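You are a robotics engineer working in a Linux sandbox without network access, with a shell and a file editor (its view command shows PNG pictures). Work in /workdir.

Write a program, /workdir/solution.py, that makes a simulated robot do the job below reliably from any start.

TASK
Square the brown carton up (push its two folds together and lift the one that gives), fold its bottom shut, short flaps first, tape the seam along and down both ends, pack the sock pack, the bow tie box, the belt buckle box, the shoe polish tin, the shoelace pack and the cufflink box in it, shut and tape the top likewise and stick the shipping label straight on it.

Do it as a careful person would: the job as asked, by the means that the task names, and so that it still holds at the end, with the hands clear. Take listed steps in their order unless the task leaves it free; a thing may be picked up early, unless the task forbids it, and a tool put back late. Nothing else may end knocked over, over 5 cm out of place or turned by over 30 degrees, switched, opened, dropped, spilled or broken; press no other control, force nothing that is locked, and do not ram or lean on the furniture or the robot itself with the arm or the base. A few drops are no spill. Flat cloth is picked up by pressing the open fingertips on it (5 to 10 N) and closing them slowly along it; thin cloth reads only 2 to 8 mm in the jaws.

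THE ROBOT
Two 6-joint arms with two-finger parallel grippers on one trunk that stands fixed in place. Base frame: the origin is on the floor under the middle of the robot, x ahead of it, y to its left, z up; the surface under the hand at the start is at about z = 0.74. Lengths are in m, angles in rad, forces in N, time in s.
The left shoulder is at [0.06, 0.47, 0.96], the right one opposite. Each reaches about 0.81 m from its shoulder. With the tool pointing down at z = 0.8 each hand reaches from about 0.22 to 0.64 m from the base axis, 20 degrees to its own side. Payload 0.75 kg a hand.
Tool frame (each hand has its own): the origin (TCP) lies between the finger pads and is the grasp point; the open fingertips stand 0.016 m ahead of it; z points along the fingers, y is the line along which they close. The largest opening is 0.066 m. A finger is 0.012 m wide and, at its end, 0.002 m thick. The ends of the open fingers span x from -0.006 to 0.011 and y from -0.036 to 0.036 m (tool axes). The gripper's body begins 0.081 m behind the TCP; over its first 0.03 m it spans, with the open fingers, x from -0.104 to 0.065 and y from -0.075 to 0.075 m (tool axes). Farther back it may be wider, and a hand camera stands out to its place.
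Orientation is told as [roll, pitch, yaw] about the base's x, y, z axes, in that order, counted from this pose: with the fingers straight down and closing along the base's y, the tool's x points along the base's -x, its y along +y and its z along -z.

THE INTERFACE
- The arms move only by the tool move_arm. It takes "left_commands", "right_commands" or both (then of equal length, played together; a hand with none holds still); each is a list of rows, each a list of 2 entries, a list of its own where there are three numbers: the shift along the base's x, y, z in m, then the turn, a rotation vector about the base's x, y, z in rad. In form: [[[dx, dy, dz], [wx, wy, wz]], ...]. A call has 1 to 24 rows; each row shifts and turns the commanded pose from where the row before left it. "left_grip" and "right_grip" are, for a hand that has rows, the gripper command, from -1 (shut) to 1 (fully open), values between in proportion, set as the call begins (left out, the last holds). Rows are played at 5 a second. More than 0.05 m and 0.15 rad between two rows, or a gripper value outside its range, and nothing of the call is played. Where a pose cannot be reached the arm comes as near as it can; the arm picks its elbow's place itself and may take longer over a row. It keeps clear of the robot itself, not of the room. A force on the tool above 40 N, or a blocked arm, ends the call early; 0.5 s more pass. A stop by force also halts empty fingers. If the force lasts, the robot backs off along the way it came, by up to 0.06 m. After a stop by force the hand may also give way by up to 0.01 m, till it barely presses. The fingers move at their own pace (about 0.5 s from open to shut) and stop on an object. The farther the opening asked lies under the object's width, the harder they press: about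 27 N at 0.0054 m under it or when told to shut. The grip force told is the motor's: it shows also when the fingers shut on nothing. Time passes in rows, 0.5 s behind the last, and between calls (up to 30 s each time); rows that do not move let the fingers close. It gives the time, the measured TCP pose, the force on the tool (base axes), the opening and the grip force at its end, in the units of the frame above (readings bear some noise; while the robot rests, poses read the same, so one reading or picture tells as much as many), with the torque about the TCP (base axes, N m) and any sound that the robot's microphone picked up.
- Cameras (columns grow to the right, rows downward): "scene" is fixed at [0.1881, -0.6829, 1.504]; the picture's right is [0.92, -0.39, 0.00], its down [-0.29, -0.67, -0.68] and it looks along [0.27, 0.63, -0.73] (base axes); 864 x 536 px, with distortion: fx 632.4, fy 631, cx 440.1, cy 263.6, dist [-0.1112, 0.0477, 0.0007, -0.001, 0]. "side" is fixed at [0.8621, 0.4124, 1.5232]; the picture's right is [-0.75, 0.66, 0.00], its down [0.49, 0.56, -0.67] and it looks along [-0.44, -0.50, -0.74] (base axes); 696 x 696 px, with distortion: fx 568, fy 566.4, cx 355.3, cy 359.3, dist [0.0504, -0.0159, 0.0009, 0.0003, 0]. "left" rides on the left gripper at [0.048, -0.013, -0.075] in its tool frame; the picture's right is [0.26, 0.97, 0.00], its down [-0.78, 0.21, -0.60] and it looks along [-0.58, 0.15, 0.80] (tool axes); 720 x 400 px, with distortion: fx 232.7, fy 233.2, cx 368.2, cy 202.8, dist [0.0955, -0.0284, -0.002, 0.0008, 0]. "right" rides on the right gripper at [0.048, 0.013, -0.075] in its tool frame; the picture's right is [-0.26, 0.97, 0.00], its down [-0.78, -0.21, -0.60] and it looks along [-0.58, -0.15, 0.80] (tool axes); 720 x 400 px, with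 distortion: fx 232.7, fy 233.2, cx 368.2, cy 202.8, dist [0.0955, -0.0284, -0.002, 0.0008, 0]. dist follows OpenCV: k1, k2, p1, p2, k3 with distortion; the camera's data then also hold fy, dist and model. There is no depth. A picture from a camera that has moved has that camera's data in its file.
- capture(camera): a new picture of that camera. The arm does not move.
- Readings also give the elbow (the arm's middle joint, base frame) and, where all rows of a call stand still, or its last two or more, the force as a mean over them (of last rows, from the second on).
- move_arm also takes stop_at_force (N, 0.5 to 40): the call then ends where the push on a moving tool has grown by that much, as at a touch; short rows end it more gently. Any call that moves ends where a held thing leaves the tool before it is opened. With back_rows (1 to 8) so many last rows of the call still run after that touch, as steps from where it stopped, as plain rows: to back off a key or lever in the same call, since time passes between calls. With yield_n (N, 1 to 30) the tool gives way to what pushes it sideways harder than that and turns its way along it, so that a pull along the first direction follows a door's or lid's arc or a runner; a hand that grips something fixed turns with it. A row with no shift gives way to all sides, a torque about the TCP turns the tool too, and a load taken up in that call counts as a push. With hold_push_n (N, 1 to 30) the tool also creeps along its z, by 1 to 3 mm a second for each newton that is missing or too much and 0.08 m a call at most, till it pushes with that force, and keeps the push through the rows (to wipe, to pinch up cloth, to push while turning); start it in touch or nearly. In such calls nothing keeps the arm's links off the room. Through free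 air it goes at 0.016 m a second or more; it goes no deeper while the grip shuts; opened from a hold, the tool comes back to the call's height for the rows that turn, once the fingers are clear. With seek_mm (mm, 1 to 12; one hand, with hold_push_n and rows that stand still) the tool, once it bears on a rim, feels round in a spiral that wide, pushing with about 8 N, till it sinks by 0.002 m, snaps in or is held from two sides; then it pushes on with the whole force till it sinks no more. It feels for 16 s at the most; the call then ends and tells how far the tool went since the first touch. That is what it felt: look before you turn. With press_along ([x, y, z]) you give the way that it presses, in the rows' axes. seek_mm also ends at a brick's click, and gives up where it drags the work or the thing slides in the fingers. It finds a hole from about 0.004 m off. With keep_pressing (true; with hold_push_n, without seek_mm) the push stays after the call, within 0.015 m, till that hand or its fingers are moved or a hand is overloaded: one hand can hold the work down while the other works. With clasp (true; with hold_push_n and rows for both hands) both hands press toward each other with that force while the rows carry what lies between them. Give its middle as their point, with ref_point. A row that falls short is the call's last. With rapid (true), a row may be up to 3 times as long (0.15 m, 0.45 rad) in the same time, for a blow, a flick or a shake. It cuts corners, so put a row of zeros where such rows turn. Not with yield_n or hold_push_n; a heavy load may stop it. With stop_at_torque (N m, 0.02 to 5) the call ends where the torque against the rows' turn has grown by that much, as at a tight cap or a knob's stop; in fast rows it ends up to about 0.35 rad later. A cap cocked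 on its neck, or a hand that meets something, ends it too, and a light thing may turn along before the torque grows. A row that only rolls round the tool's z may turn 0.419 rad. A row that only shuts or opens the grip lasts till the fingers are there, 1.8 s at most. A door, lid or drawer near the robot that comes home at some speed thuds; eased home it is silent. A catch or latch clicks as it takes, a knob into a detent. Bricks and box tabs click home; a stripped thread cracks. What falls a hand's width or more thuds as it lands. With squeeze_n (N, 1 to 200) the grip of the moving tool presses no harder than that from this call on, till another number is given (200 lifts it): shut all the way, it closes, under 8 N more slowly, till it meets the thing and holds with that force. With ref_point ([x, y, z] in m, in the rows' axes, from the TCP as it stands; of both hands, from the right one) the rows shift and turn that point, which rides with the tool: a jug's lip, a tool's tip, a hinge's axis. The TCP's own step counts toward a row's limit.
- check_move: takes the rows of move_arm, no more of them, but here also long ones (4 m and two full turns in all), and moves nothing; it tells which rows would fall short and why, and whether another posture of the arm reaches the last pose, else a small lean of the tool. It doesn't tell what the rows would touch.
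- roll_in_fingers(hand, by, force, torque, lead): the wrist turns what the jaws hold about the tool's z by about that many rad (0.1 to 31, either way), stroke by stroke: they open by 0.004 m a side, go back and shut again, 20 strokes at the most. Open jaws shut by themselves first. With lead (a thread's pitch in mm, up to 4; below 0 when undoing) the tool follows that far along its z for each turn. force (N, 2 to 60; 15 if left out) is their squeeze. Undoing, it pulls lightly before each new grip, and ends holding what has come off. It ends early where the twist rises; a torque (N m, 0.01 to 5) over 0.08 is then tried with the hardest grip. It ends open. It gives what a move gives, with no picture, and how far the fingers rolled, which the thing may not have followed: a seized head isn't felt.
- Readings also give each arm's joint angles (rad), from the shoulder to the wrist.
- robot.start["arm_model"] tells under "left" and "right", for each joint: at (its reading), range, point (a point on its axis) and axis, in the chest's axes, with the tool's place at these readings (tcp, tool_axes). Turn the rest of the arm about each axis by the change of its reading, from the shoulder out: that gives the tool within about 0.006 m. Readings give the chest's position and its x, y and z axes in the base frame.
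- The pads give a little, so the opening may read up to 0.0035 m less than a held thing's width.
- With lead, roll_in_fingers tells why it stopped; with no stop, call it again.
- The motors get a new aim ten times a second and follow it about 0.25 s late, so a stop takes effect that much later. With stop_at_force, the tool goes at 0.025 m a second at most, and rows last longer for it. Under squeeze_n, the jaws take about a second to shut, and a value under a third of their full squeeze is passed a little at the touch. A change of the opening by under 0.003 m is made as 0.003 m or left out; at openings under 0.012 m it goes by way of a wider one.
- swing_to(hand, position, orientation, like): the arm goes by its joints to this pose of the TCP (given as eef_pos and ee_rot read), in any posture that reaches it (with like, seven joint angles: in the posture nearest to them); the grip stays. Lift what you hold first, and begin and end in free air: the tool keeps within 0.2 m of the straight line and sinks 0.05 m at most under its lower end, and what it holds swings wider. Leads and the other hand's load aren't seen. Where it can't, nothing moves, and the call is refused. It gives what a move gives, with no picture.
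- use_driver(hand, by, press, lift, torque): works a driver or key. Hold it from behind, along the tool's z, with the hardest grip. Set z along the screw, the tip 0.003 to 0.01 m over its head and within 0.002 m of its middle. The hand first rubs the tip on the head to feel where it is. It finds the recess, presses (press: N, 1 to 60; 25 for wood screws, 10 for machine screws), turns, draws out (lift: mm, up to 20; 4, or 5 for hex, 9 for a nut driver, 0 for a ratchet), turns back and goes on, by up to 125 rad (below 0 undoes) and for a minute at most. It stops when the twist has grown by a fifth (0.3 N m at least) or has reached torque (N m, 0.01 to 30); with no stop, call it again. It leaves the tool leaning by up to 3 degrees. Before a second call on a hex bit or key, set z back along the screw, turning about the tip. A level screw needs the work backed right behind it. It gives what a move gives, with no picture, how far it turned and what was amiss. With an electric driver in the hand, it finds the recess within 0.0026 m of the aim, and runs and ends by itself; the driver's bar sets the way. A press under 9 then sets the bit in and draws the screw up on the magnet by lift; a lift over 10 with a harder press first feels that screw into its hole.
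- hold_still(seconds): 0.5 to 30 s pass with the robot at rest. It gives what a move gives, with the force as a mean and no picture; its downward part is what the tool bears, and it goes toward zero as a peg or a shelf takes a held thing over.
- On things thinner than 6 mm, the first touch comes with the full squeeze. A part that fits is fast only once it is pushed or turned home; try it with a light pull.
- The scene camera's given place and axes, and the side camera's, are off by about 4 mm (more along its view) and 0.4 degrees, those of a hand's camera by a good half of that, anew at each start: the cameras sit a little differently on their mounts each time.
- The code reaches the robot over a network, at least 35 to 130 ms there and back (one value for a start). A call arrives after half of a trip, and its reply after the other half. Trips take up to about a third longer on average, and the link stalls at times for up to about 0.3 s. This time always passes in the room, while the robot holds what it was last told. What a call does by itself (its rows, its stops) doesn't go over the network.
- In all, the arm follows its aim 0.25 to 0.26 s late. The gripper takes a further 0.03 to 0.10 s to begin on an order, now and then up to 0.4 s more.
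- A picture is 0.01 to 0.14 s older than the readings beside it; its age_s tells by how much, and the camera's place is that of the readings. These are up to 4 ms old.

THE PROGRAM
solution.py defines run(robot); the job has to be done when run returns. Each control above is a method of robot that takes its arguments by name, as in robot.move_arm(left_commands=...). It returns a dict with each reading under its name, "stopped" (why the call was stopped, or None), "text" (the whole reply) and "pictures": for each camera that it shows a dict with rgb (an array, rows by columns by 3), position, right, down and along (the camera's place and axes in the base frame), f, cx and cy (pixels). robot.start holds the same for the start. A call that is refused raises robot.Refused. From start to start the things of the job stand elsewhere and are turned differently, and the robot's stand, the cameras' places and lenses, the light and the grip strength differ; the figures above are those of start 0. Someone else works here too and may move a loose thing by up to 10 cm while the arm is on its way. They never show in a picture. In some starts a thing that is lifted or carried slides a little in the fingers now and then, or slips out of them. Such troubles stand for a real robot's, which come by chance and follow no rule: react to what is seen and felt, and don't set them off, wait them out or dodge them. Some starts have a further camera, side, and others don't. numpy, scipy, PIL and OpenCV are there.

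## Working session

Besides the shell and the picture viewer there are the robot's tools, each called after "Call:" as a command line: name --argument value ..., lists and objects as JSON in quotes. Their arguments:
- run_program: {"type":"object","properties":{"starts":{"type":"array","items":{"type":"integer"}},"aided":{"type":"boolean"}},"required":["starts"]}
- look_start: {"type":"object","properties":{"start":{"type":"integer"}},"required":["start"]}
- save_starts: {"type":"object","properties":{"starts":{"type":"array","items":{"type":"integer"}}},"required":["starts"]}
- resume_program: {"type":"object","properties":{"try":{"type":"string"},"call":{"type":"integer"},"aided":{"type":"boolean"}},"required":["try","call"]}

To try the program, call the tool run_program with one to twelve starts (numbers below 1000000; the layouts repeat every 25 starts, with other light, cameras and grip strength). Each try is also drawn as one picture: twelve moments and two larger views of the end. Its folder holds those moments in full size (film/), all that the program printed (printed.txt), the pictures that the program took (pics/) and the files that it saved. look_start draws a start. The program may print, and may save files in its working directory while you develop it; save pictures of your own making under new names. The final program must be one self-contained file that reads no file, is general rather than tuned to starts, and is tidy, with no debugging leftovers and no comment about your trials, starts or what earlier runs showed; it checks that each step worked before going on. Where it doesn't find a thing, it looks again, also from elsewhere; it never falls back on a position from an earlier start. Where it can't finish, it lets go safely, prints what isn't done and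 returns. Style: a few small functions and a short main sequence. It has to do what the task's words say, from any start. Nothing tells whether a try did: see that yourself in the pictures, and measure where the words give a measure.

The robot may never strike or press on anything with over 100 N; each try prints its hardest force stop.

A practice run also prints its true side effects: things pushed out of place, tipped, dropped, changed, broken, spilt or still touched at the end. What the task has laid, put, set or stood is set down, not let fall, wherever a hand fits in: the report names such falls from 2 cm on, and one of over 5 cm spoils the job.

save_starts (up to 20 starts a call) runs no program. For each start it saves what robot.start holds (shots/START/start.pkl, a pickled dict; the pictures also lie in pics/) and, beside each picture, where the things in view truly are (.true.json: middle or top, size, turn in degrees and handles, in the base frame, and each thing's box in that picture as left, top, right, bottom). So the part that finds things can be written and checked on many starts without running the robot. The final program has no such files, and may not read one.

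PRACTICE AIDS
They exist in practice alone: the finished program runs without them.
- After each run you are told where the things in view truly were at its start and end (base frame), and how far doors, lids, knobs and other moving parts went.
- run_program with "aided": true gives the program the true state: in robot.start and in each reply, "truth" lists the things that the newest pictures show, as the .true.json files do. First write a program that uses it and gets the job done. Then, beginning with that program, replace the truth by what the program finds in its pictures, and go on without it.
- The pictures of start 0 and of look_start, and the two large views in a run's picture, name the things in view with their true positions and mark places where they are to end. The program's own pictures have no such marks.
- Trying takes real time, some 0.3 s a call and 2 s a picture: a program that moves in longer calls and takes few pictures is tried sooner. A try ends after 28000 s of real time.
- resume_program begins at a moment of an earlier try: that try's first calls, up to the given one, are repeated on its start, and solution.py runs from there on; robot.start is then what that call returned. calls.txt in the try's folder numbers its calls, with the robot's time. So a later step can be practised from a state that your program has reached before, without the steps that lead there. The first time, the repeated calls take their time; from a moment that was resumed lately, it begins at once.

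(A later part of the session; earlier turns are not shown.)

```bash
cd /workdir && cat src/c_plan.py src/h_square.py src/z_main.py
```

```text
SECTION='Ways through free air'
NOTE='Spheres (x, y, z, radius) that cover a finger and the rest of the hand, in tool axes.'
FINGER=np.array([[.002,.002,.012,.005],[.001,.005,-.002,.010],[0,.008,-.02,.016],[.012,.011,-.043,.016],[-.012,.011,-.043,.016],[0,.01,-.065,.021]])
PALM=np.array([[0,y,-.086,.023] for y in (-.058,-.03,0,.03,.058)]+[[0,0,-.115,.04],[0,.03,-.115,.028],[0,-.03,-.115,.028],[0,0,-.16,.035],[0,0,-.2,.042],[-.094,0,-.112,.033],[-.055,0,-.125,.02],[.055,0,-.08,.016],[.04,0,-.095,.016]])
FINGERTIPS=np.array([[x,y,0.016] for x in (-0.004,0.007) for y in (-0.002,0.002)]); TIP=FINGERTIPS.mean(0)
NOTE="The layer of things on the table, what stands behind it, and the robot's own deck."
ROOM=[block([-1,-2,0],[2,2,.82]),block([.69,-2,0],[2,2,1.06]),block([-.5,-.62,0],[.16,.62,.83])]
WRISTS=np.array([[0,0,1.5,*wrist] for wrist in [(0,1,0),(0,-1,0),(2,-1,-2),(2,1,-2),(-2,1,2),(-2,-1,2),(3,1,0),(-3,1,0),(2,1,2),(-2,1,-2)]])
def poke(point,normal,M):
    """Pose in which the shut fingertips, turned as M, touch a point of a face."""
    return point-M@TIP-normal*((FINGERTIPS-TIP)@M.T@normal).min(),M
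def attitude(spin,across,along):
    """Axes of a hand that points down, spun by some degrees and slanted by two slopes."""
    return tool([across,along,-1],rz(rad(spin))@Y)
def raised(arm,pose,height):
    """A pose above the given one, leant towards the shoulder if the arm needs that."""
    axis=unit(np.cross(pose[0]-shoulder(arm.name),Z))
    for lean in np.arange(0,0.7,0.1):
        p,M=pose[0]+Z*height,rv(axis*lean)@pose[1]
        if norm(p-M[:,2]*WRIST-shoulder(arm.name))<0.58: break
    return p,M
def body(arm,q,grip=None):
    """Spheres that cover the arm, its hand and what the hand holds."""
    p,M,points,_=chain(arm.name,q+arm.errors[:6]); finger=FINGER+[0,0.0165*((arm.grip if grip is None else grip)+1),0,0]
    hand=np.vstack([finger,finger*[1,-1,1,1],PALM,arm.held]); links=np.vstack([np.linspace(points[2],points[3],7)[:-1],np.linspace(points[2],points[0],7)[1:4]])
    return np.vstack([np.column_stack([p+hand[:,:3]@M.T,hand[:,3]]),np.column_stack([links,np.full(len(links),0.042)])])
def room_for(arm,pose,stacked,grip):
    """How far the arm keeps from the solids at a pose, less a little if its elbow or wrist is nearly straight."""
    for near in WRISTS[:3]:
        try: q=arm.solve(pose,near)
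        except Unreachable: continue
        return min(gaps(body(arm,q,grip),stacked).min(),0.012)-0.01*ramp(q[2],0.9,0.5)-0.01*ramp(abs(q[4]),0.5,0.1)
    return -1
def join(start,goal,clear):
    """Grow a random tree of clear joint moves from either end until the two meet."""
    trees=[[[start]],[[goal]]]; chance=np.random.default_rng(0); low=LOW+[1.6,.7,.55,.05,2.2 if min(start[4],goal[4])>0 else .05,.05]
    for k in range(1500):
        q=start+(goal-start)*chance.random()+chance.normal([0,-.25,0,0,0,0],np.array([.3,.35,.3,.5,.5,.5])*(1+k/300)); q=np.clip(q,low,HIGH-[1,.05,.3,.05,.05,.05])
        near=min(trees[k%2],key=lambda way:np.abs(way[-1]-q).sum()); q=near[-1]+(q-near[-1])*min(1,chance.uniform(0.15,1.5)/np.abs(q-near[-1]).max())
        if clear(near[-1],q):
            trees[k%2].append(near+[q]); far=min(trees[1-k%2],key=lambda way:np.abs(way[-1]-q).sum())
            if clear(q,far[-1]): return (near+[q]+far[::-1])[::1-2*(k%2)]
    raise Unreachable('there is no free way for the arm')
def route(arm,goal,other,solids):
    """Corners of a joint path to the goal that keeps clear of the solids and of the other arm."""
    stacked=stack(ROOM+solids); them=body(other,other.q)
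    def room(q):
        mine=body(arm,q); return np.append(gaps(mine,stacked).min(0),(norm(mine[:,None,:3]-them[:,:3])-mine[:,3:]-them[:,3]).min()-0.015)
    ends=[(q,room(q)) for q in (arm.q,goal)]
    def free(q): return (room(q)>=np.min([np.minimum(0.025,there-0.004+0.03*np.abs(q-end).max()) for end,there in ends],0)).all()
    def clear(a,b):
        n=int(np.abs((b-a)*[1,1,1,.5,.6,.35]).max()/0.035)+1
        return all(free(a+(b-a)*k/n) for k in sorted(range(1,n+1),key=lambda k:-(k&-k)))
    if clear(arm.q,goal): return [goal]
    way=join(arm.q,goal,clear)
    for _ in range(2):
        rest=[q for a,b in zip(way,way[1:]) for q in ((a+b)/2,b)]; way=way[:1]
        while rest:
            k=next(k for k in reversed(range(len(rest))) if k==0 or clear(way[-1],rest[k])); way.append(rest[k]); rest=rest[k+1:]
    return way[1:]
def posture(arm,poses,fits=lambda path:True):
    """Joints for the first of the poses from which all of them can be followed."""
    seen=[]; paths=[]; trouble=Unreachable(f'the {arm.name} arm has no fit posture')
    for near in WRISTS:
        try:
            q=arm.solve(poses[0],near)
            if not any(np.allclose(q,other) for other in seen): seen.append(q); paths.append(np.array([q]+arm.track(poses[1:],q=q)))
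        except Unreachable as why: trouble=why
    paths=list(filter(fits,paths))
    if not paths: raise trouble
    return min(paths,key=lambda path:np.abs(np.diff(path,axis=0)).sum()+0.3*np.abs(path[0]-arm.q).sum()+0.5*np.abs(path[:,3]).max())[0]
def travel(rig,arm,goal,solids,grip=None):
    """Bring an arm through free air to some joints, or to the start of a list of poses."""
    q=posture(arm,goal) if isinstance(goal,list) else goal; arm.relax()
    if grip is not None and grip!=arm.grip: rig.grip(arm,grip)
    for _ in range(4):
        if np.allclose(arm.q,q) or all(rig.slew(arm,corner) for corner in route(arm,q,rig.other(arm),solids)): return
    raise Unreachable(f'the {arm.name} arm is held up on its way')
SECTION='Squaring the carton and turning it'
NOTE='Where both hands can work on the upright carton, where it is stood up, and where it is laid down.'
BENCH=np.array([0.385,-0.07,rad(55)]); STOOD=np.array([0.385,-0.15,rad(5)]); LYING=np.array([0.43,-0.08,rad(10)])
def wedge_pose(place,y=0.208,z=-0.001):
    """The shut left hand's pose with its tips at the flat carton's left fold."""
    K=rz(place[2]); M=K@rx(rad(-27))@DOWN; return spot(place)+K@[0,y,z]-M@[0.002,0,0.016],M
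def right_fold(angle): return np.array([0,-0.035-SHORT*np.cos(rad(angle)),SHORT*np.sin(rad(angle))])
def crook_pose(place,angle,back=0,lift=0):
    """The open right hand's pose with its outer fingertip at the right fold, when the walls have opened by some degrees."""
    K=rz(place[2]); M=K@rx(rad(np.interp(angle,[100,135],[8,18])))@DOWN
    return spot(place,lift+0.001-0.004*min(angle/60,1))+K@(right_fold(angle)-Y*back)-M@[0.002,-0.033,0.016],M
def opened(box,corner=np.pi/2):
    """The lying carton as it is when its walls have turned to another angle."""
    return Carton(box.place+rz(box.place[2])@Y*SHORT/2*(np.cos(box.corner)-np.cos(corner)),corner=corner)
def stand_way(box):
    """The right hand's way on to the upper flap of the lying carton, and round with it till the carton stands."""
    half=SHORT/2+BOARD; hinge=np.array([-TALL/2,-np.cos(box.corner)*SHORT/2,half-BOARD/2]); way=[]
    for part in np.linspace(0,1,19):
        tilt=part*np.pi/2; place=box.place+(STOOD-box.place)*min(1,2*part); K=rz(place[2])@ry(tilt); F=K@ry(rad(20)*np.sin(tilt)**2*min(1,9*(1-part)))
        middle=spot(place,half*np.cos(tilt)+(box.rim()-TALL/2)*np.sin(tilt)+0.012*min(10*part,10*(1-part),1)); way.append((middle+K@hinge+F@[-0.05,-0.01,0],F@tool(rz(rad(20))@X,-Z)))
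    return [back_off(way[0],0.065)]+way
def can_stand(arm,box,bend):
    try: posture(arm,stand_way(box),lambda path:np.abs(path[:,4]).min()>bend and np.abs(path[:,[3,5]]).max()<3.1-bend)
    except Unreachable: return False
    return True
def can_square(job,place,margin):
    """Whether both hands can work at the folds of the flat carton at a place, and its walls have room to be overbent."""
    fixed=job.around(job.box,*job.goods); left,right=job.rig.left,job.rig.right
    poses=[(left,wedge_pose(place,0.217,0.006),0.556),(right,crook_pose(place,0,0.012,0.008),0.565),(right,crook_pose(place,135),0.565)]
    if place[0]<0.35+margin or any(norm(p-M[:,2]*WRIST-shoulder(arm.name))>far-margin for arm,(p,M),far in poses): return False
    if footing(area(place,[-0.14,-0.195],[0.14,0.275]),fixed)<margin or any(room_for(arm,pose,stack(fixed),SIDE[arm.name])<margin/2-0.002 for arm,pose,_ in poses): return False
    return can_stand(right,opened(Carton(place,corner=FLAT)),0.22+5*margin)
def squaring_place(job,place):
    """The flat carton's place if it can be squared there, or else the nearest one where it can."""
    if can_square(job,place,0): return place
    shifts=np.mgrid[-0.2:0.11:0.01,-0.1:0.25:0.01,-0.6:0.61:0.05].reshape(3,-1).T
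    for shift in shifts[np.argsort(norm(shifts*[1,1,0.15]))]:
        if can_square(job,place+shift,0.012): return place+shift
    raise Trouble('there is no room to square the carton')
def make_room(job):
    """Put the goods out of the way and draw the flat carton to where it can be squared."""
    box=job.box; here=opened(box,0).place; goal=squaring_place(job,here); zone=[area(place,[-0.145,-0.205],[0.145,0.215]) for place in np.linspace(here,goal,4)]
    zone+=[area(goal,[-0.145,0],[0.145,0.25]),area(goal,[-0.04,0],[0.04,0.285])]
    clear(job,zone+[area(STOOD,[-0.11,-0.14],[0.11,0.14])])
    for _ in range(8):
        here=opened(box,0).place; pulls=[[spot(place,0.011)+rz(place[2])@Y*0.135*end for place in (here,goal)] for end in (1,-1)]
        start,end=max(pulls,key=lambda pull:norm(pull[1]-pull[0])+5*(pull[1]-pull[0])@(pull[0]-spot(here,0.011))*(norm(pull[1]-pull[0])>0.012))
        if norm(end-start)<0.02 and can_square(job,here,0): return
        if not slide(job.rig,job.rig.right,start,end,job.around(box)): break
        box.place[:2]+=(end-start)[:2]/2; job.look_at_box(0.1+20*(box.corner>rad(5)),0.1,['right'])
    raise Trouble('the flat carton could not be drawn into reach')
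def bring_to_folds(job,place,angle,poke_height):
    rig=job.rig; left,right=rig.left,rig.right; near={'left':wedge_pose(place,0.217,0.006),'right':crook_pose(place,angle,0.012,poke_height+0.001)}
    travel(rig,left,[raised(left,near['left'],0.08),near['left']],job.around(),-1)
    travel(rig,right,[raised(right,near['right'],0.06),near['right']]+[crook_pose(place,each) for each in np.linspace(angle,135,10)],job.around(),1)
    if job.box_moved(): return False
    rig.go(**near); rig.settle(left,right,within=0.001); rig.go(0.005,left=wedge_pose(place),right=crook_pose(place,angle,0,poke_height-0.001)); left.way[:]=0
    return True
def push_open(job,poke_height):
    """Push the two folds together, follow the right one up and over, and bend the walls so far that they spring back square."""
    rig=job.rig; left,right=rig.left,rig.right; place=opened(job.box,0).place; K=rz(place[2]); wedge=wedge_pose(place); start=np.degrees(job.box.corner)*(job.box.corner>rad(8))
    def arc(*angles): return [crook_pose(place,angle) for angle in angles]
    if not bring_to_folds(job,place,start,poke_height): return
    for force,angle in [step for step in ((10,2),(22,2),(22,5),(22,10),(16,20),(10,35),(6,50),(4,65),(3,74)) if step[1]>start]:
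        right.push=force*K@unit(0.205*Y-right_fold(angle)); left.push=-0.9*right.push*[1,1,0]-Z
        if not rig.go(0.01,left=[wedge]*3,right=crook_pose(place,angle,0,(poke_height-0.007)*(angle<15))): break
    else:
        right.push=K@[0,6,-11]; rig.go(0.01,right=arc(*[max(start,77)]*3)); left.relax()
        rig.go(left=[up(wedge,0.002),wedge_pose(place,0.255,0.1),raised(left,wedge_pose(place,0.33,0.17),0)]); job.park(left)
        for push,angles in (([0,3,-12],(84,90)),([0,2,-5],(100,110,115)),([0,2,-5],(125,135))): right.push=K@push; rig.go(0.01,right=arc(*angles))
        rig.wait(20); rig.go(0.01,right=arc(130,120,110,100,90)); job.box=opened(job.box)
    left.relax(); right.relax(); p,M=right.pose(); rig.go(0.01,right=[(p,M),(p+K@[0,-0.04,0.05],M)])
def square(job):
    for poke_height in (0.007,0.007,0.01,0.005,0.008):
        if job.box.corner<rad(30): make_room(job)
        push_open(job,poke_height); job.look_at_box(90,1,or_else=[opened(job.box,corner) for corner in (FLAT,0.8)])
        if job.box.corner>rad(80): return
    raise Trouble('the carton would not open')
def swing_up(job):
    """Pinch the upper flap of the lying carton and swing it upright."""
    rig=job.rig; right=rig.right; lying=job.box; way=stand_way(lying)
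    travel(rig,right,way,job.around(),0); rig.go(right=way[1]); rig.settle(right)
    if rig.grip(right,-1)>0.0008: rig.go(right=way[2:]); rig.settle(right,within=0.003); job.box=Carton(STOOD,True,lying.sealed,lying.corner)
    rig.grip(right,0); rig.go(right=raised(right,back_off(right.pose(),0.055),0)); job.look_at_box(8,20,or_else=[lying]*job.box.upright)
def stand_up(job):
    for _ in range(4):
        if not job.box.upright: swing_up(job)
    if not job.box.upright: raise Trouble('the carton could not be stood up')
def clasp_step(hand,state,gap=0,force=0):
    """Pose, push and normal of a shut hand whose tip presses on an end wall.
    The state is the point midway between the two tips, the carton's heading and how far the hands have rolled with it."""
    K=rz(state[3]); normal=-SIDE[hand]*K@Y; lean,dip,roll=rad([54,65,115] if hand=='left' else [45,35,65]); z=-normal*np.cos(lean)+np.sin(lean)*K@ry(dip+state[4])@X
    return poke(state[:3]+normal*(LONG/2+BOARD+gap),normal,tool(z,np.cross(normal,z))@rz(roll)),-normal*force,normal
def swing_down(job):
    """Lift the carton between two fingertips near one long wall, so that it swings on to the other, and set it down."""
    rig=job.rig; box=job.box; start=np.r_[box.at(np.array([-0.048,0,-0.06]))[0],box.place[2],0]; lifted=start+[0,0,0.05,0,0.25]
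    arc=[np.r_[spot(LYING,0.188*np.cos(angle))+rz(LYING[2])@X*(0.188*np.sin(angle)-0.13),LYING[2],0.8] for angle in rad([19,26,33,40,45])]
    way=[*np.linspace(start,lifted,4),*np.linspace(lifted,arc[0]+[-0.02,0,0.022,0,0],7)[1:],*arc]
    for hand,arm in rig.arms.items(): travel(rig,arm,[clasp_step(hand,start,0.035)[0]]+[clasp_step(hand,state)[0] for state in way],job.around(),-1)
    rig.steer(**{hand:[clasp_step(hand,start,gap)[0] for gap in (0.02,0.008,0.004)] for hand in SIDE}); steps=[(start,0,3)]+[(state,0,6) for state in way]
    rig.servo(left=[clasp_step('left',*step)[:2] for step in steps],right=[clasp_step('right',*step) for step in steps])
    rig.left.relax(); rig.right.relax(); rig.go(0.01,**{hand:clasp_step(hand,way[-1],0.035)[0] for hand in SIDE})
    job.box=Carton(LYING,sealed=True); job.look_at_box(1,20,or_else=[box])
def lay_down(job):
    for _ in range(3):
        if job.box.upright: swing_down(job)
    if job.box.upright: raise Trouble('the carton could not be turned over')
SECTION='The job'
STEPS=[('find the things',survey),('square the carton',square),('stand it bottom up',stand_up),('spread the bottom flaps',set_up),('fold the bottom shut',shut_flaps),('tape the bottom',tape),
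       ('lay it down',lay_down),('stand it top up',stand_up),('spread the top flaps',set_up),('pack the goods',pack),('fold the top shut',shut_flaps),('tape the top',tape),
       ('stick the label on',stick_label)]
def withdraw(job):
    """Put back whatever the hands hold, and take them away from the table."""
    rig=job.rig; left,right=rig.left,rig.right
        if len(right.held) and rig.width(right)>0.012: put_gun(job)
        if job.carried: put_back(job)
    for arm in (left,right):
        with contextlib.suppress(Exception): arm.let_go(); arm.relax(); rig.grip(arm,max(arm.grip,0)); job.park(arm)
def do(job,step):
    """Do a step; if it meets trouble, take the hands away, look afresh and try it once more."""
    try: step(job)
    except (Trouble,job.rig.robot.Refused):
        withdraw(job)
        if job.box: job.look_at_box(10,30)
        step(job)
def run(robot):
    job=Job(robot)
    for done,(_,step) in enumerate(STEPS):
        try: do(job,step)
        except Exception as trouble: print(f'Stopped because {trouble}. Not done:',', '.join(name for name,_ in STEPS[done:])); break
    withdraw(job)
```

```bash
cd /workdir && cat src/f_survey.py src/g_goods.py
```

```text
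SECTION='Finding one\'s bearings'
ARM_SIGMA=np.array([.015,.015,.015,.05,.05,.04]+[.008]*6+[.002]*3+[.004]*3); SCENE_SIGMA=np.array([.005]*3+[.006]*3)
ALL_ROUND=[(0.10,0,0.33,0),(0.12,0.1,0.28,1.3),(0.22,0.12,0.24,0.3),(0.26,0,0.22,0),(0.22,-0.12,0.24,-0.3),(0.12,-0.1,0.28,-1.3),(0,0,0.27,-2.2)]
SPYING=[(0.04,0.06,0.32,0),(0.06,-0.06,0.32,1.2)]
GRID=np.moveaxis(np.mgrid[0.2:0.699:0.005,-0.7:0.699:0.005,TABLE+0.002:TABLE+0.1:0.02],0,-1)
class Job:
    """The robot and what it knows about the table."""
    def __init__(s,robot):
        s.rig=Rig(robot); s.box=None; s.gun=None; s.label=None; s.goods=[]; s.packed=[]; s.carried=None; s.clutter=[]
    def around(s,*but):
        """Everything on the table as solids, but for some things."""
        things=[thing for thing in (s.gun,s.label,*s.goods) if thing and thing.place is not None and thing not in but]
        return s.clutter+[solid for thing in things for solid in thing.solids()]+(s.box.boards() if s.box and s.box not in but else [])
    def large(s,but):
        """The solids that may hide a thing or be taken for it."""
        return s.box.boards()+[solid for thing in (s.gun,s.label) if thing.place is not None and thing is not but for solid in thing.solids()]
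    def look_at_box(s,corner_range=4,flap_range=10,hands=SIDE,or_else=()):
        """Find the carton again, if need be from more sides, as it is thought to be or else in one of some other states."""
        target=spot(s.box.place,s.box.rim()*0.7 if s.box.upright else 0.08*np.sin(s.box.corner)); views=[]; boxes=[s.box,*or_else]
        for stands in ([(0.27,0.12,0.25,0),(0.27,-0.12,0.25,0)],[(0.18,0,0.33,0),(0.35,0,0.2,0)]):
            for hand in hands: views+=look(s.rig,s.rig.arms[hand],target,stands,s.around()); s.park(s.rig.arms[hand])
            views.append(s.rig.shoot('scene')); scores=[box.find(views,corner_range,flap_range) for box in boxes]
            if any(scores): s.box=boxes[np.argmax(scores)]; return
            corner_range*=3; flap_range*=2
        raise Trouble('the carton does not look as it should')
    def box_moved(s):
        """Whether the carton, seen from where the hands are, has been moved since it was last looked at."""
        box=copy.deepcopy(s.box); found=box.find([s.rig.shoot(name) for name in ('scene',*SIDE)],0.1,0.1)
        return found and norm((box.place-s.box.place)*[1,1,0.15])>0.012
    def look_for(s,thing,arm,from_above=False):
        """Find a thing again from where the hand is, and failing that from further places; tells how far it has moved."""
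        before=thing.place; views=look(s.rig,arm,spot(before,thing.patch[1]),SPYING,s.around()) if from_above else [s.rig.shoot(arm.name)]; views.append(s.rig.shoot('scene'))
        for k,shift in enumerate(((0,0),(0,0.15),(0,-0.15),(-0.1,0),(0.1,0),(0,0.3),(0,-0.3),(0,0))):
            if thing.find(views,s.large(thing),s.edge,0.14 if k<2 else 1): return norm(thing.place[:2]-before[:2])+(k>0)
            views+=look(s.rig,arm,spot(before[:2]+shift),SPYING,s.around())
        raise Trouble(f'the {thing.name} is lost')
    def park(s,*arms):
        for arm in arms or s.rig.arms.values(): travel(s.rig,arm,PARK,s.around())
def find_flat(views):
    """The flat carton's rough place."""
    def parts(x): return [(CARD,[corners((spot(x,0.005),rz(x[2]),[TALL/2+FLAP,(LONG+SHORT)/2,0.001]))])]
    guesses=[(*xy,heading) for view in views for xy in view.blobs(CARD,0,0.02,0.2) for heading in rad([-60,-30,0,30,60,90])]
    place,share=match(views,parts,guesses,[0.02,0.02,0.1])
    if share<0.5: return None
    return Carton([*place[:2],wrap(place[2],np.pi)],corner=FLAT)
def calibrate(rig,box,views):
    """Find the errors of both arms and of the cameras, and the flat carton's place, from its outline in all the views."""
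    share_of={'left':slice(3,21),'right':slice(21,39),'scene':slice(39,45)}
    def model(x): return box.boards(np.r_[x[:3],FLAT,np.zeros(4)]),[view.correct(x[share_of[view.name]]) for view in views]
    x,share=fit_outline(np.r_[box.place,np.zeros(42)],np.r_[0.02,0.02,0.05,ARM_SIGMA,ARM_SIGMA,SCENE_SIGMA],model,(35,20,8,4,3))
    if share>0.6: box.place=x[:3]; rig.left.errors,rig.right.errors,rig.scene_errors=(x[part] for part in share_of.values())
    return share>0.6
def get_bearings(job):
    rig=job.rig; views=[View(rig,name,rig.reply['pictures'][name]) for name in ('scene',*SIDE)]; job.park()
    for attempt in range(3):
        views+=[rig.shoot('scene')]; box=find_flat(views); middle=spot(box.place if box else (0.45,0.15-0.3*attempt)); views=[]
        for arm in (rig.right,rig.left): views+=look(rig,arm,middle,ALL_ROUND,[]); job.park(arm)
        views+=[rig.shoot('scene')]
        if box and calibrate(rig,box,views): job.box=box; return views
    raise Trouble('the flat carton was not found')
def look_over(job):
    rig=job.rig; views=[]
    for arm,targets in ((rig.right,[(0.5,-0.55)]),(rig.left,[(0.38,0),(0.58,0.05),(0.58,0.25),(0.38,0.2),(0.38,0.4),(0.58,0.45)])):
        for target in targets: views+=look(rig,arm,spot(target),SPYING,job.around())
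        job.park(arm)
    return views
def survey(job):
    views=get_bearings(job); views+=look_over(job); take_stock(job,views)
def take_stock(job,views):
    heights=carve(views); job.edge=GRID[np.argmax((heights[:,40:-40]==0).mean(1)>0.3),0,0,0]; job.gun,job.label,job.goods=Gun(),Label(),shopping_list()
    for thing in (job.gun,job.label,*job.goods):
        if not thing.find(views,job.large(thing),job.edge): raise Trouble(f'the {thing.name} was not found')
    map_clutter(job,heights)
def carve(views):
    """For each spot of the grid, the height up to which no two views show the bare table through it."""
    points=GRID.reshape(-1,3); votes=0
    for view in views:
        _,saturation,value=view.hsv(); votes+=view.sees(points)&(view.sample(((saturation<0.13)&(value>0.6)).astype(np.float32),points)>0.9)
    return 0.02*np.cumprod(votes.reshape(GRID.shape[:3])<2,axis=2).sum(2)
def map_clutter(job,heights):
    """Whatever else stands on the table, as blocks."""
    floor=GRID[:,:,0].reshape(-1,3); job.clutter=[]; known=stack([(spot(middle),M,half) for middle,M,half in job.around()])
    heights[(gaps(np.column_stack([floor,np.full(len(floor),0.014)]),known).min(1).reshape(heights.shape)<0)|(GRID[:,:,0,0]<job.edge+0.01)]=0
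    tiles=(heights*ndimage.binary_opening(heights>0,np.ones((2,2)))).reshape(50,2,140,2).max((1,3))
    while tiles.any():
        i,j=np.argwhere(tiles)[0]; height=tiles[i,j]; wide=np.argmin(np.append(tiles[i,j:]==height,False)); deep=np.argmin(np.append((tiles[i:,j:j+wide]==height).all(1),False))
        low=np.array([0.1975+0.01*i,-0.7025+0.01*j,TABLE]); job.clutter.append(block(low,low+[0.01*deep,0.01*wide,height])); tiles[i:i+deep,j:j+wide]=0
SECTION='Handling the goods'
LEAN=rad(24)
def opening(width): return float(min(1,2*width/0.066-1))
def back_off(pose,far): return pose[0]-pose[1][:,2]*far,pose[1]
def grasp(good,foot,K,lean):
    """Hand pose that holds a good by its upper half; foot is the middle of its underside, K its axes."""
    M=K@ry(-lean)@DOWN; return foot+K@Z*(good.size[2]-0.007)-M@[0.001,0,0.009],M
def gape(good,spin):
    """The gripper command that clears a good; one that is grasped askew turns as the fingers close."""
    skew=0 if good.round else abs(wrap(spin,np.pi/2)); return opening(good.size[1]/np.cos(skew)+0.022*np.tan(skew)+0.016)
def grasp_room(arm,good,place,spin,lean,stacked): return room_for(arm,grasp(good,spot(place),rz(place[2]+spin),lean),stacked,gape(good,spin))
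def grasps(arm,good,place,leans,stacked):
    """Room, spin and lean of the grasps of a good at that place, the roomiest first."""
    spins=np.arange(0,6.28,np.pi/6 if good.round else np.pi/2 if good.size[0]<0.055 else np.pi); most=(0.06-good.size[1])*20
    return sorted([(grasp_room(arm,good,place,spin+skew,lean,stacked)-0.005*abs(lean-LEAN)-0.006*abs(skew),spin+skew,lean)
                   for lean in leans for spin in spins for skew in np.array([0,-0.5,0.5,-1,1])*most],reverse=True)
def slide(rig,arm,start,goal,solids):
    """Press the shut fingertips on the top of something and draw it along; tells whether the arm could do that."""
    stacked=stack(solids); choices=[]
    for lean,roll in rad([(10,80),(20,80),(30,80),(38,80),(30,45),(40,45)]):
        for M in [rz(heading)@ry(-lean)@DOWN@rz(side*roll) for heading in np.arange(0,6.28,np.pi/8) for side in (1,-1)]:
            ends=[poke(point,Z,M) for point in (start,goal)]; choices.append((min(room_for(arm,pose,stacked,-1) for pose in ends)-0.012*abs(lean-0.45),ends))
    for room,(first,last) in sorted(choices,key=lambda choice:-choice[0]):
        if room<-0.006: break
        try: q=posture(arm,[raised(arm,first,0.05),first,last,raised(arm,last,0.05)])
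        except Unreachable: continue
        travel(rig,arm,q,solids,-1); rig.steer(**{arm.name:[up(first,0.02),up(first,0.006)]}); points=np.linspace(first[0],last[0],2+int(norm(goal-start)/0.025))
        rig.servo(**{arm.name:[((point,first[1]),-5*Z,Z) for point in [points[0],*points]]}); arm.relax(); rig.go(**{arm.name:[up(last,0.01),raised(arm,last,0.05)]})
        return True
    return False
def free_up(job,arm,good,leans):
    """Slide a good the shortest free way to where it can be grasped; tells whether there is one."""
    solids=job.around(good); stacked=stack(solids); top=spot(good.place,good.size[2]); ways=[rz(heading)@X for heading in np.arange(0,6.28,np.pi/8)]
    for far in np.arange(0.015,0.25,0.015):
        ways=[way for way in ways if job.edge+0.04<(top+way*far)[0]<0.64 and footing(good.solids(good.place+way*far)[0],solids)>0.004]
        for room,*way in sorted([(grasps(arm,good,good.place+way*far,leans,stacked)[0][0],*way) for way in ways],reverse=True):
            if room<0.004: break
            for hand in job.rig.arms.values():
                if slide(job.rig,hand,top,top+np.array(way)*far,solids): good.place=good.place+np.array(way)*far; job.park(job.rig.right); return True
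    return False
def grasp_way(arm,good,spin,lean):
    """From where the hand's camera sees a good, down on to it, and up with it."""
    pose=grasp(good,spot(good.place),rz(good.place[2]+spin),lean); return [back_off(pose,0.09),raised(arm,pose,0.03),pose,raised(arm,pose,0.07)]
def plan_grasp(job,arm,good,leans):
    for room,spin,lean in grasps(arm,good,good.place,leans,stack(job.around(good))):
        if room<-0.003: break
        try: return posture(arm,grasp_way(arm,good,spin,lean),lambda path:np.abs(path[:,[3,5]]).max()<2.85),spin,lean
        except Unreachable: continue
def holding(rig,arm,good): return abs(rig.width(arm)+0.002-good.size[1])<0.009
def take(job,arm,good,leans):
    """Pick a good up from the table; returns the lean of the grasp, or None if other things leave no room for it."""
    rig=job.rig
    for _ in range(8):
        plan=plan_grasp(job,arm,good,leans)
        if not plan:
            if not free_up(job,arm,good,leans): return None
            job.look_for(good,arm); continue
        q,spin,lean=plan; heading=good.place[2]; wide=gape(good,spin); travel(rig,arm,q,job.around(),wide); moved=job.look_for(good,arm)
        turned=0 if good.round else wrap(good.place[2]-heading,np.pi/2 if good.size[0]<0.055 else np.pi); spin+=heading+turned-good.place[2]
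        way=grasp_way(arm,good,spin,lean)
        if moved>0.012 or abs(turned)>0.2 or not arm.can_track(way[1:]): continue
        rig.steer(**{arm.name:way[1:3]}); rig.settle(arm); rig.grip(arm,opening(good.size[1]+0.004)); rig.grip(arm,-1); arm.relax()
        if holding(rig,arm,good) and rig.go(**{arm.name:way[3]}) and holding(rig,arm,good):
            arm.held=np.array([[*ry(lean)@[x*(good.size[0]/2-0.015),0,good.size[2]/2-0.007]+Z*0.009,0.026] for x in (-1,0,1)]); job.carried=good,way; return lean
        good.take_width(rig.width(arm)+0.002); rig.grip(arm,wide); rig.go(**{arm.name:way[0]}); job.look_for(good,arm)
    raise Trouble(f'the {good.name} could not be picked up')
def set_down(job,arm,good,way):
    """Bring the held good down a way, let it go and come back; tells whether it was held to the end."""
    rig=job.rig; travel(rig,arm,way,job.around(good))
    held=holding(rig,arm,good); arm.let_go(); job.carried=None
    if held:
        rig.steer(**{arm.name:way[1:]}); held=holding(rig,arm,good); rig.grip(arm,opening(good.size[1]+0.014)); arm.relax(); rig.go(0.02,**{arm.name:way[-2::-1]})
    return held
def put_back(job):
    """Set the carried good down where it was taken from."""
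    good,way=job.carried; set_down(job,job.rig.left,good,way[:3])
def area(place,low,high): middle,_,half=block([*low,0],[*high,0.1]); return spot(place)+rz(place[2])@middle,rz(place[2]),half
def free_place(job,arm,good,zone,lean):
    """A place outside the zone at which a good has room, can be grasped again, and leaves room for the fingers at the others."""
    fingers=[area(other.place,[-0.015,-other.size[1]/2-0.012],[0.015,other.size[1]/2+0.012]) for other in job.goods if other is not good and not other.round]
    solids=job.around(good,job.box)+zone+fingers; stacked=stack(job.around(good,job.box)+Carton(BENCH,True,True).boards()); places=[]
    grid=np.mgrid[job.edge+0.035:0.63:0.012,-0.1:0.65:0.012].reshape(2,-1).T
    for xy in grid[gaps(np.array([[*spot(xy,0.003),good.size[1]/2+0.006] for xy in grid]),stack(solids)).min(1)>0]:
        away=np.arctan2(*(xy-shoulder(arm.name)[:2])[::-1])
        for place in [np.r_[xy,away+turn] for turn in rad([0,-25,25,-50,50,-80,80])]:
            room=min(footing(good.solids(place)[0],solids),0.012)
            if room>0.004: places.append((min(room,*[grasp_room(arm,good,place,0,each,stacked) for each in {lean,LEAN}])-0.02*norm(xy-good.place[:2])-0.002*abs(place[2]-away),place))
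    if not places or max(room for room,_ in places)<-0.01: raise Trouble(f'there is no room to put the {good.name} aside')
    return max(places,key=lambda entry:entry[0])[1]
def put_aside(job,good,zone):
    """Move a good out of a zone; tells whether there was room to pick it up."""
    arm=job.rig.left; lean=take(job,arm,good,rad([24,12,36,48]))
    if lean is None: return False
    place=free_place(job,arm,good,zone,lean); pose=grasp(good,spot(place),rz(place[2]),lean)
    if set_down(job,arm,good,[back_off(pose,0.09),raised(arm,pose,0.03),up(pose,0.001)]): good.place=place
    job.look_for(good,arm); job.park(arm); return True
def make_way(job,good,zone):
    """Put a neighbour of a hemmed-in good further off."""
    away=np.arctan2(*(good.place[:2]-shoulder('left')[:2])[::-1]); zone=zone+[area([*good.place[:2],away],[-0.16,-0.08],[0.07,0.08])]
    near=sorted([other for other in job.goods if other is not good and footing(other.solids()[0],zone[-1:])<0],key=lambda other:norm(other.place[:2]-good.place[:2]))
    if not any(put_aside(job,other,zone) for other in near): raise Trouble(f'there is no room to grasp the {good.name}')
def clear(job,zone):
    """Put aside the goods that lie in a zone or where the carton is worked on, and if possible those that it would hide."""
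    left=job.rig.left; zone=zone+[area(BENCH,[-0.11,-0.145],[0.11,0.145]),area(LYING,[-0.155,-0.14],[0.075,0.14])]
    later=stack(job.around(job.box,*job.goods)+Carton(BENCH,True,True).boards())
    for _ in range(16):
        inside=[good for good in job.goods if footing(good.solids()[0],zone)<0]
        hidden=[good for good in job.goods if good not in inside and good.place[1]<0.12 and grasps(left,good,good.place,[LEAN],later)[0][0]<-0.002]
        inside.sort(key=lambda good:-min(grasps(left,good,good.place,[LEAN],stack(job.around(good)))[0][0],0.003)-0.001*good.size[0])
        if any(put_aside(job,good,zone) for good in inside+hidden): continue
        if not inside: return
        make_way(job,inside[0],zone)
    raise Trouble('the goods could not be put out of the way')
def stow_way(arm,box,good,level):
    """The way down on to a good's stack in the middle of the carton, where the short flaps do not sweep."""
    K=rz(box.place[2]); tilted=K@ry(-good.row*good.tilt)@rz(-np.pi/2); edge=spot(box.place,level)+K@X*good.row*(0.036-good.size[1]/2)
    pose=grasp(good,edge+tilted@Y*good.row*good.size[1]/2,tilted,LEAN); top=box.rim()+FLAP+0.02-level
    return [raised(arm,pose,top),raised(arm,pose,top/2),up(pose,0.025),up(pose,0.002)]
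def is_packed(job,good):
    """Whether the left hand's camera, looking down into the carton, finds the good's paint there."""
    rig=job.rig; box=job.box; inside=stack([area(box.place,[-SHORT/2,-LONG/2],[SHORT/2,LONG/2])]); level=stack_level(job,good)+good.size[2]
    for view in look(rig,rig.left,spot(box.place,level),[(0.05,0,0.25,0)],job.around()):
        if any(gaps(np.array([[*spot(xy,0.01),0]]),inside)[0,0]<0 for xy in view.blobs(good.paint,level,good.patch[2],0.012)): return True
    return False
def stack_level(job,good): return 0.009+sum(other.size[2] for other in job.packed if other.row==good.row)
def stow(job,good):
    arm=job.rig.left
    for _ in range(7):
        if take(job,arm,good,[LEAN]) is None: make_way(job,good,[area(job.box.place,[-0.11,-0.145],[0.11,0.145])]); continue
        held=set_down(job,arm,good,stow_way(arm,job.box,good,stack_level(job,good)))
        if held or is_packed(job,good): return
        job.look_for(good,arm)
    raise Trouble(f'the {good.name} could not be packed')
def pack(job):
    while job.goods: stow(job,job.goods[0]); job.packed.append(job.goods.pop(0))
    job.look_at_box()
```

```bash
cd /workdir && cat src/j_tape.py && cat mk && cat dev/h.py && cat sub.py
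```

```text
SECTION='Taping'
ROLLER=0.011; END=LONG/2+BOARD
class Seat:
    """How the gun sits in the right hand: turned about the line of the jaws, and slid along and across its handle.
    Points of the held gun are given from the middle of its roller."""
    def __init__(s,arm,slip=(0,0,0)):
        s.slip=np.array(slip); s.grip=np.array([-0.188+slip[1],0.034,-0.003+slip[2]]); s.M=ry(-rad(37)-slip[0])@DOWN@rz(np.pi); s.arm=arm
    def hand(s,p,G): return p+G@s.grip,G@s.M
    def in_tool(s,points): return (points-s.grip)@s.M
    def load(s):
        """Tell the arm what it now holds."""
        spheres=np.array([[0,0,0,.03],[-.103,.059,0,.06],[-.045,.025,0,.035],[-.24,.034,0,.016],[-.285,.034,0,.016]])
        s.arm.held=np.column_stack([s.in_tool(spheres[:,:3]),spheres[:,3]]); s.arm.lever=s.in_tool(np.zeros(3)); s.arm.load=s.in_tool(np.array([-0.11,0.045,0])),3.0; return s
    def over(s,box,along,height,lean):
        """Hand pose that puts the roller there in the seam's plane, with the handle leant forward by some degrees."""
        return s.hand(*box.at(np.array([0,along,height+BOARD/2]),rx(-rad(lean))@np.column_stack([-Z,-Y,-X])))
def measure_seat(rig):
    """See how the gun hangs, with the left hand's camera looking at it along the seam."""
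    views=[rig.shoot('scene'),rig.shoot('left')]; p,M=rig.at(rig.right); handle,roll=(hulls[0] for _,hulls in Gun.parts[:2])
    web=np.vstack([drum(Gun.roller,ROLLER+0.001,0.024),drum([0.04,-0.035,0.029],0.001,0.024)])
    def model(slip):
        seat=Seat(rig.right,slip); placed=[p+seat.in_tool(points-Gun.roller)@M.T for points in (handle,roll,web)]; return [(BLUE,placed[:1]),(CARD,placed[1:])]
    slip,share=match(views,model,[(turn,0,0.004) for turn in np.arange(-0.2,0.6,0.1)],[0.05,0.003,0.003])
    if share<0.3 or rig.width(rig.right)<0.012: raise Trouble('the tape gun has slipped from the hand')
    return Seat(rig.right,slip).load()
def gun_way(arm,gun,place,heights):
    """Poses that hold the lying gun by its handle, nose up above the table, and the joints for the first of them."""
    p,K=gun.frame(place); p,M=Seat(arm).hand(p+K@gun.roller,K)
    for turn in rad([0,4,-4,7,-7,10,-10,14,-14]):
        way=[(p+Z*height,rz(turn)@rv(-4.5*max(height,0)*K@Y)@M) for height in heights]
        try: return way,posture(arm,way,lambda path:np.abs(path[:,[3,5]]).max()<2.92 and path[:,4].min()>0.16)
        except Unreachable: continue
    raise Unreachable('the tape gun is out of reach')
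def take_gun(job):
    rig=job.rig; right=rig.right; gun=job.gun
    for _ in range(4):
        travel(rig,right,gun_way(right,gun,gun.place,(0.06,0,0.08))[1],job.around(),0.6)
        if job.look_for(gun,right)>0.015: continue
        gun.home=gun.place if gun.home is None else gun.home; way,_=gun_way(right,gun,gun.place,(0.06,0,0.08)); rig.go(0.01,right=way[1]); rig.settle(right)
        if 0.015<rig.grip(right,-1)<0.026 and Seat(right).load() and rig.go(0.012,right=way[2]) and rig.width(right)>0.015: return
        right.let_go(); rig.grip(right,0.6); rig.go(right=way[0])
    raise Trouble('the tape gun could not be picked up')
def put_gun(job):
    """Lay the gun back where it was first taken from."""
    rig=job.rig; right=rig.right; gun=job.gun; Seat(right).load(); way,q=gun_way(right,gun,gun.home,(0.09,0.004,-0.002,0.06))
    travel(rig,right,q,job.around(gun)); rig.go(0.012,right=way[1]); right.let_go(); rig.go(0.01,right=way[2]); rig.grip(right,0.6); rig.go(right=way[3])
    gun.place=gun.home; job.look_for(gun,right)
def hold_pose(box,astride,height=0):
    """The left hand's pose that holds the long flaps down: astride the seam near its end, or beside the tape."""
    point,M=([0,0.08,0],tool([0,-1,-1],X)) if astride else ([0.045,0,0],attitude(170,-0.45,-0.35))
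    return box.at(*poke(point+Z*(height+BOARD/2),Z,M))
def hold_down(job,astride):
    """Press the long flaps down with the left hand; tells whether they have come flat."""
    rig=job.rig; left=rig.left; box=job.box; top=0.075 if astride else 0.04; flat=hold_pose(box,astride)
    travel(rig,left,[hold_pose(box,astride,top),flat],job.around(job.gun),1 if astride else -1)
    rig.servo(left=[(hold_pose(box,astride,height),-Z*astride*np.interp(height,[0,0.04,0.055],[13,7,0])) for height in np.arange(top-0.02,0,-0.015)])
    for force in (17,20,23) if astride else (9,):
        rig.servo(left=[(flat,-Z*force,Z)]*2)
        if left.give[2]<0.002: break
    box.flaps[::2]=90; return left.give[2]<0.006
def brace(rig,force):
    """Have the holding hand also push sideways, against the roller."""
    rig.left.push=force+Z*rig.left.push[2]; return rig.go(left=rig.left.pose())
def lift_hold(job):
    left=job.rig.left; left.relax(); job.rig.go(left=up(left.pose(),0.05)); job.park(left)
def roll_up(rig,at,ahead):
    """Feel for the far end wall, which pries the jaws a little, and roll up it and on to the first half of the seam."""
    right=rig.right; rig.steer(right=[at(-END-0.03,-0.02,-8),at(-END-0.03,-0.058,-8),at(-END-0.02,-0.058,-8)]); shut=rig.width(right); right.widest=shut+0.0028; brace(rig,-2*ahead)
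    for reach in np.arange(-END-0.016,-END+0.03,0.004):
        if not rig.servo(right=[(at(reach,-0.058,-8),np.interp(reach+END,[-0.012,0],[0,4])*ahead)]): return False
        if rig.width(right)-shut>0.00025: break
    if not rig.servo(right=[(at(reach+0.001*k,height,-8),np.interp(height,[0,0.012],[4,0])*ahead) for k,height in enumerate(np.linspace(-0.047,0.019,7))]): return False
    right.relax(); rig.steer(right=[at(reach+0.011,0.019,-8)]*2); right.relax()
    return rig.servo(right=[(at(along,ROLLER,np.interp(along,[-0.12,0],[-8,0])),-6*Z,Z) for along in np.r_[reach+0.011,np.linspace(reach+0.011,0.03,9)]])
def roll_down(job,at,ahead):
    """Roll along the rest of the seam while the holding hand changes its place, and down the near end wall."""
    rig=job.rig; right=rig.right; lift_hold(job)
    if not rig.servo(right=[(at(along,ROLLER,np.interp(along,[0.04,0.115],[0,63])),-5*Z,Z) for along in np.linspace(0.045,END-0.008,6)]): return False
    hold_down(job,False); right.bias=np.zeros(6)
    if not rig.servo(right=[(at(END+0.002,ROLLER,63),-3*Z),(at(END+0.012,0.008,63),NO_PUSH),(at(END+0.017,-0.004,63),NO_PUSH)]): return False
    right.bias=np.zeros(6); brace(rig,4*ahead)
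    return rig.servo(right=[(at(END+ROLLER,height,63),-6*ahead,ahead) for height in (-0.004,-0.006,-0.018,-0.031,-0.044,-0.058)])
def lay_tape(job):
    """Roll one strip up the far end wall, along the seam and down the near end wall, and snap it off there."""
    rig=job.rig; right=rig.right; box=job.box; K=rz(box.place[2]); seat=Seat(right)
    def at(*where): return seat.over(box,*where)
    travel(rig,right,[at(-END-0.03,0.03,-8),at(-END-0.03,-0.06,-8),at(-END,ROLLER,-8),at(0,ROLLER,0),at(END,ROLLER,63),at(END+0.03,-0.06,63)],job.around(job.gun))
    seat=measure_seat(rig); laid=roll_up(rig,at,K@Y) and roll_down(job,at,K@Y); right.relax(); right.widest=1; brace(rig,NO_PUSH)
    if laid: p,M=at(END+0.04,-0.055,63); rig.go(0.012,right=(p,M)); rig.go(right=(p+K@[-0.11,0.01,0.02],M))
    else: p,M=rig.at(right); rig.go(right=[(p,M),(p+Z*0.04,M),(p+K@[-0.11,0,0.05],M)])
    lift_hold(job)
def shows_tape(view,points,normal):
    """Whether the two inner ones of four points on a face differ as tape does from the card at the two outer ones."""
    if not view.sees(points).all() or unit(view.position-points[1])@normal<0.15: return False
    colours=np.log(np.column_stack([view.sample(channel,points) for channel in cv2.split(view.colour)])); sides=colours[::3]; change=colours[1:3,None]-sides
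    return bool((sides[:,0]-sides[:,2]>0.2).all() and (norm(change)>0.13).all() and (change[:,:,0]>-0.15).all())
def tape_gaps(box,views):
    """At how many points of the seam, and of the end walls below it, no view shows tape."""
    K=rz(box.place[2]); line=[(along,BOARD/2,Z) for along in np.linspace(-0.11,0.11,12)]+[(end*END,-depth,end*Y) for end in (-1,1) for depth in (0.014,0.024,0.034)]
    rows=[(box.at(np.array([0,along,height]))[0]+np.outer([-0.055,-0.006,0.006,0.055],K@X),K@normal) for along,height,normal in line]
    return sum(not any(shows_tape(view,*row) for view in views) for row in rows)
def taped(job):
    rig=job.rig; box=job.box; job.look_at_box(2,50); views=[rig.shoot('scene')]
    for arm,along,stands in ((rig.left,END,[(0.17,0,0.17,0)]),(rig.right,-END,[(0.05,-0.19,0.13,0)]),(rig.right,-0.03,SPYING),(rig.left,0.03,SPYING),(rig.right,-END,[(0.08,-0.17,0.19,0)])):
        views+=look(rig,arm,box.at(np.array([0,along,-0.01]))[0],stands,job.around()); job.park(arm)
        if not tape_gaps(box,views): return True
    return False
def tape(job):
    for _ in range(3):
        if hold_down(job,True): job.look_at_box(2,2,['right']); take_gun(job); lay_tape(job); put_gun(job)
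        else: lift_hold(job)
        if taped(job): return
    raise Trouble('the tape does not cover the seam and both ends')
#!/bin/bash
# mk [STOP] [RUN STEP]: dev build; EXP=file appends an experiment
cd /workdir; R=None; [ -n "$2" ] && R="('$2',$3)"
{ cat src/*.py; echo "RESUME=$R; STOP=${1:-99}; SNAP='$SNAP'"; cat dev/h.py $EXP; } > solution.py; python3 -m py_compile solution.py
# ---- dev harness
import sys, os, pickle, json, glob, time, traceback
LOG=open('log.txt','w'); np.set_printoptions(precision=3,suppress=True,linewidth=220); deg=np.degrees
def log(*a): print(*a,file=LOG); LOG.flush()
TRUTH={}; FRESH={}; COUNT=[0]; _call=Rig.call
def _logged(s,name,**kw):
    try: r=_call(s,name,**kw)
    except s.robot.Refused as e: COUNT[0]+=1; log(COUNT[0],'!! refused',name,str(e)[:150]); raise
    COUNT[0]+=1
    for t in r.get('truth',[]): TRUTH[t['name']]=t; FRESH[t['name']]=COUNT[0]
    for h,a in s.arms.items():
        if h+'_commands' in kw or kw.get('hand')==h:
            q=a.read(r); p,M=a.pose(q); p0,M0=a.pose()
            log(COUNT[0],name[0],h[0],'at',p,'err',np.round((p-p0)*1000).astype(int),'rot',np.round(turn_of(M@M0.T)*1000).astype(int),'push',np.round(a.push,1),'w',r[h+'_width'],'q',np.round(q,2),'F',r[h+'_force'])
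    extra=[l for l in r['text'].split('\n') if l and not l.startswith(('left_','right_','chest','clock','left joints allow','right joints allow','stops so far'))]
    if extra==['heard: rip']: log('   rip')
    elif extra: log('   !!',COUNT[0],str(extra)[:200])
    return r
Rig.call=_logged
def now(n): return TRUTH[n] if n in TRUTH and COUNT[0]-FRESH[n]<25 else None
def true_box():
    f=lambda *ns:' '.join(('%.0f'%now('brown carton '+n)['now'] if now('brown carton '+n) else '.') for n in ns); c=now('brown carton'); W=('front','left','back','right')
    return f"{c and (c['centre'],c['yaw'],c['tilt'])} wall {f('right wall')} bot {f(*[w+' bottom flap' for w in W])} top {f(*[w+' top flap' for w in W])}"
def watch(name,after,owner=None):
    f=getattr(owner,name) if owner else globals().get(name)
    if f is None: return
    def g(*a,**k):
        t=time.process_time(); out=f(*a,**k)
        try: after(out,time.process_time()-t,*a,**k)
        except Exception as e: log('## watch failed',name,repr(e))
        return out
    setattr(owner,name,g) if owner else globals().__setitem__(name,g)
SHARE=[0]
watch('fit_outline',lambda out,t,*a:SHARE.__setitem__(0,out[1]))
def box_error(box):
    c=now('brown carton')
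    if not c: return ''
    m=min((b[0] for b in box.boards()[::6]),key=lambda m:norm(m-c['centre'])); return f"ERR {np.round((m-c['centre'])*1000).astype(int)} {wrap(deg(box.place[2])-c['yaw']-90,180):.1f}"
watch('find',lambda out,t,box,views,*a:log('##',COUNT[0],'box',int(out),'U' if box.upright else 'L',f'{SHARE[0]:.2f} {t:.0f}s',box.place[:2],f'{deg(box.place[2]):.1f} c{deg(box.corner):.0f}',np.round(box.flaps).astype(int),box_error(box),'|',true_box()),Carton)
watch('calibrate',lambda out,t,rig,box,views:log('##',COUNT[0],'cal',out,f'{SHARE[0]:.2f} {t:.0f}s n={len(views)}',box.place,box_error(box),'\n',*[f'{np.round(e*1000).astype(int)}\n' for e in (rig.left.errors,rig.right.errors,rig.scene_errors)]))
if os.path.exists('/workdir/dev/h2.py'): exec(open('/workdir/dev/h2.py').read())
class Pickler(pickle.Pickler):
    def persistent_id(s,o):
        if isinstance(o,type) and o.__name__ in globals() and globals()[o.__name__] is o and o.__name__!='Rotation': return o.__name__
class Unpickler(pickle.Unpickler):
    def persistent_load(s,n): return globals()[n]
def checkpoint(job,k):
    rig=job.rig; robot,reply=rig.robot,rig.reply; rig.robot=None; rig.reply={a:b for a,b in reply.items() if a!='pictures'}; views=job.__dict__.pop('views',None)
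    with open(f'ck_{k}.pkl','wb') as f: Pickler(f).dump((COUNT[0],job,TRUTH,FRESH))
    rig.robot,rig.reply=robot,reply
def restore(run,k):
    with open(sorted(glob.glob(f'/workdir/runs/{run}*/ck_{k}.pkl'))[0],'rb') as f: COUNT[0],job,T,F=Unpickler(f).load()
    TRUTH.update(T); FRESH.update(F)
    for a in job.rig.arms.values(): a.__dict__.setdefault('widest',1)
    for g in job.goods: g.__dict__.update({k:v for n in shopping_list() if n.name==g.name for k,v in n.__dict__.items()})
    return job
_shoot=Rig.shoot; SHOTS=[]
def _kept(s,name):
    r=s.robot.capture(camera=name); COUNT[0]+=1; log(COUNT[0],'capture',name); c=r['pictures'][name]
    for t in r.get('truth',[]): TRUTH[t['name']]=t; FRESH[t['name']]=COUNT[0]
    with open('shots.pkl','ab') as f: pickle.dump((COUNT[0],name,{k:w for k,w in s.reply.items() if k not in('pictures','text','truth')},{k:w for k,w in c.items() if k!='rgb'},int(c['rgb'][::7,::7].sum()),r.get('truth',[])),f)
    return View(s,name,c)
Rig.shoot=_kept
_play=Rig.play
def _snapped(s,**paths):
    out=_play(s,**paths); f=sys._getframe(1); names=[]
    while f: names.append(f.f_code.co_name); f=f.f_back
    if SNAP and SNAP.split(':')[0] in names and not {'travel','look_at_box','look_for'}&set(names):
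        for cam in (SNAP.split(':')[1:] or ['scene']): s.shoot(cam)
        log('#t',COUNT[0],true_box())
    return out
Rig.play=_snapped
def run(robot):
    first=0
    if RESUME: job=restore(*RESUME); job.rig.robot=robot; first=RESUME[1]
    else: job=Job(robot)
    t0=time.time()
    for k in range(first,min(len(STEPS),STOP)):
        name,step=STEPS[k]; checkpoint(job,k); log('## STEP',k,name,'at call',COUNT[0],f'{time.time()-t0:.0f}s')
        try: do(job,step)
        except Exception as e:
            log('## FAILED',k,name,repr(e),'\n',''.join(traceback.format_exc().splitlines(True)[-14:])); print('FAILED',k,name,repr(e)); checkpoint(job,'fail')
            if 'dry' in os.getcwd(): raise
            for n in ('scene','left','right'): job.rig.shoot(n)
            withdraw(job); return
    checkpoint(job,k+1); STOP>50 and withdraw(job); log('## END at call',COUNT[0],f'{time.time()-t0:.0f}s'); print('done',k)
def sub(f,a,b,n=1):
    import glob
    f=glob.glob('/workdir/src/'+f+'*.py')[0] if len(f)==1 else '/workdir/'+f
    s=open(f).read(); assert s.count(a)>=1 and (n==0 or s.count(a)==n),(f,s.count(a),a); open(f,'w').write(s.replace(a,b))
def cut(k,a,b,new):
    import glob
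    f=glob.glob(f'/workdir/src/{k}*.py')[0] if len(k)==1 else '/workdir/'+k; t=open(f).read(); i=t.index(a); j=t.index(b,i) if b else len(t); open(f,'w').write(t[:i]+new+t[j:])
```

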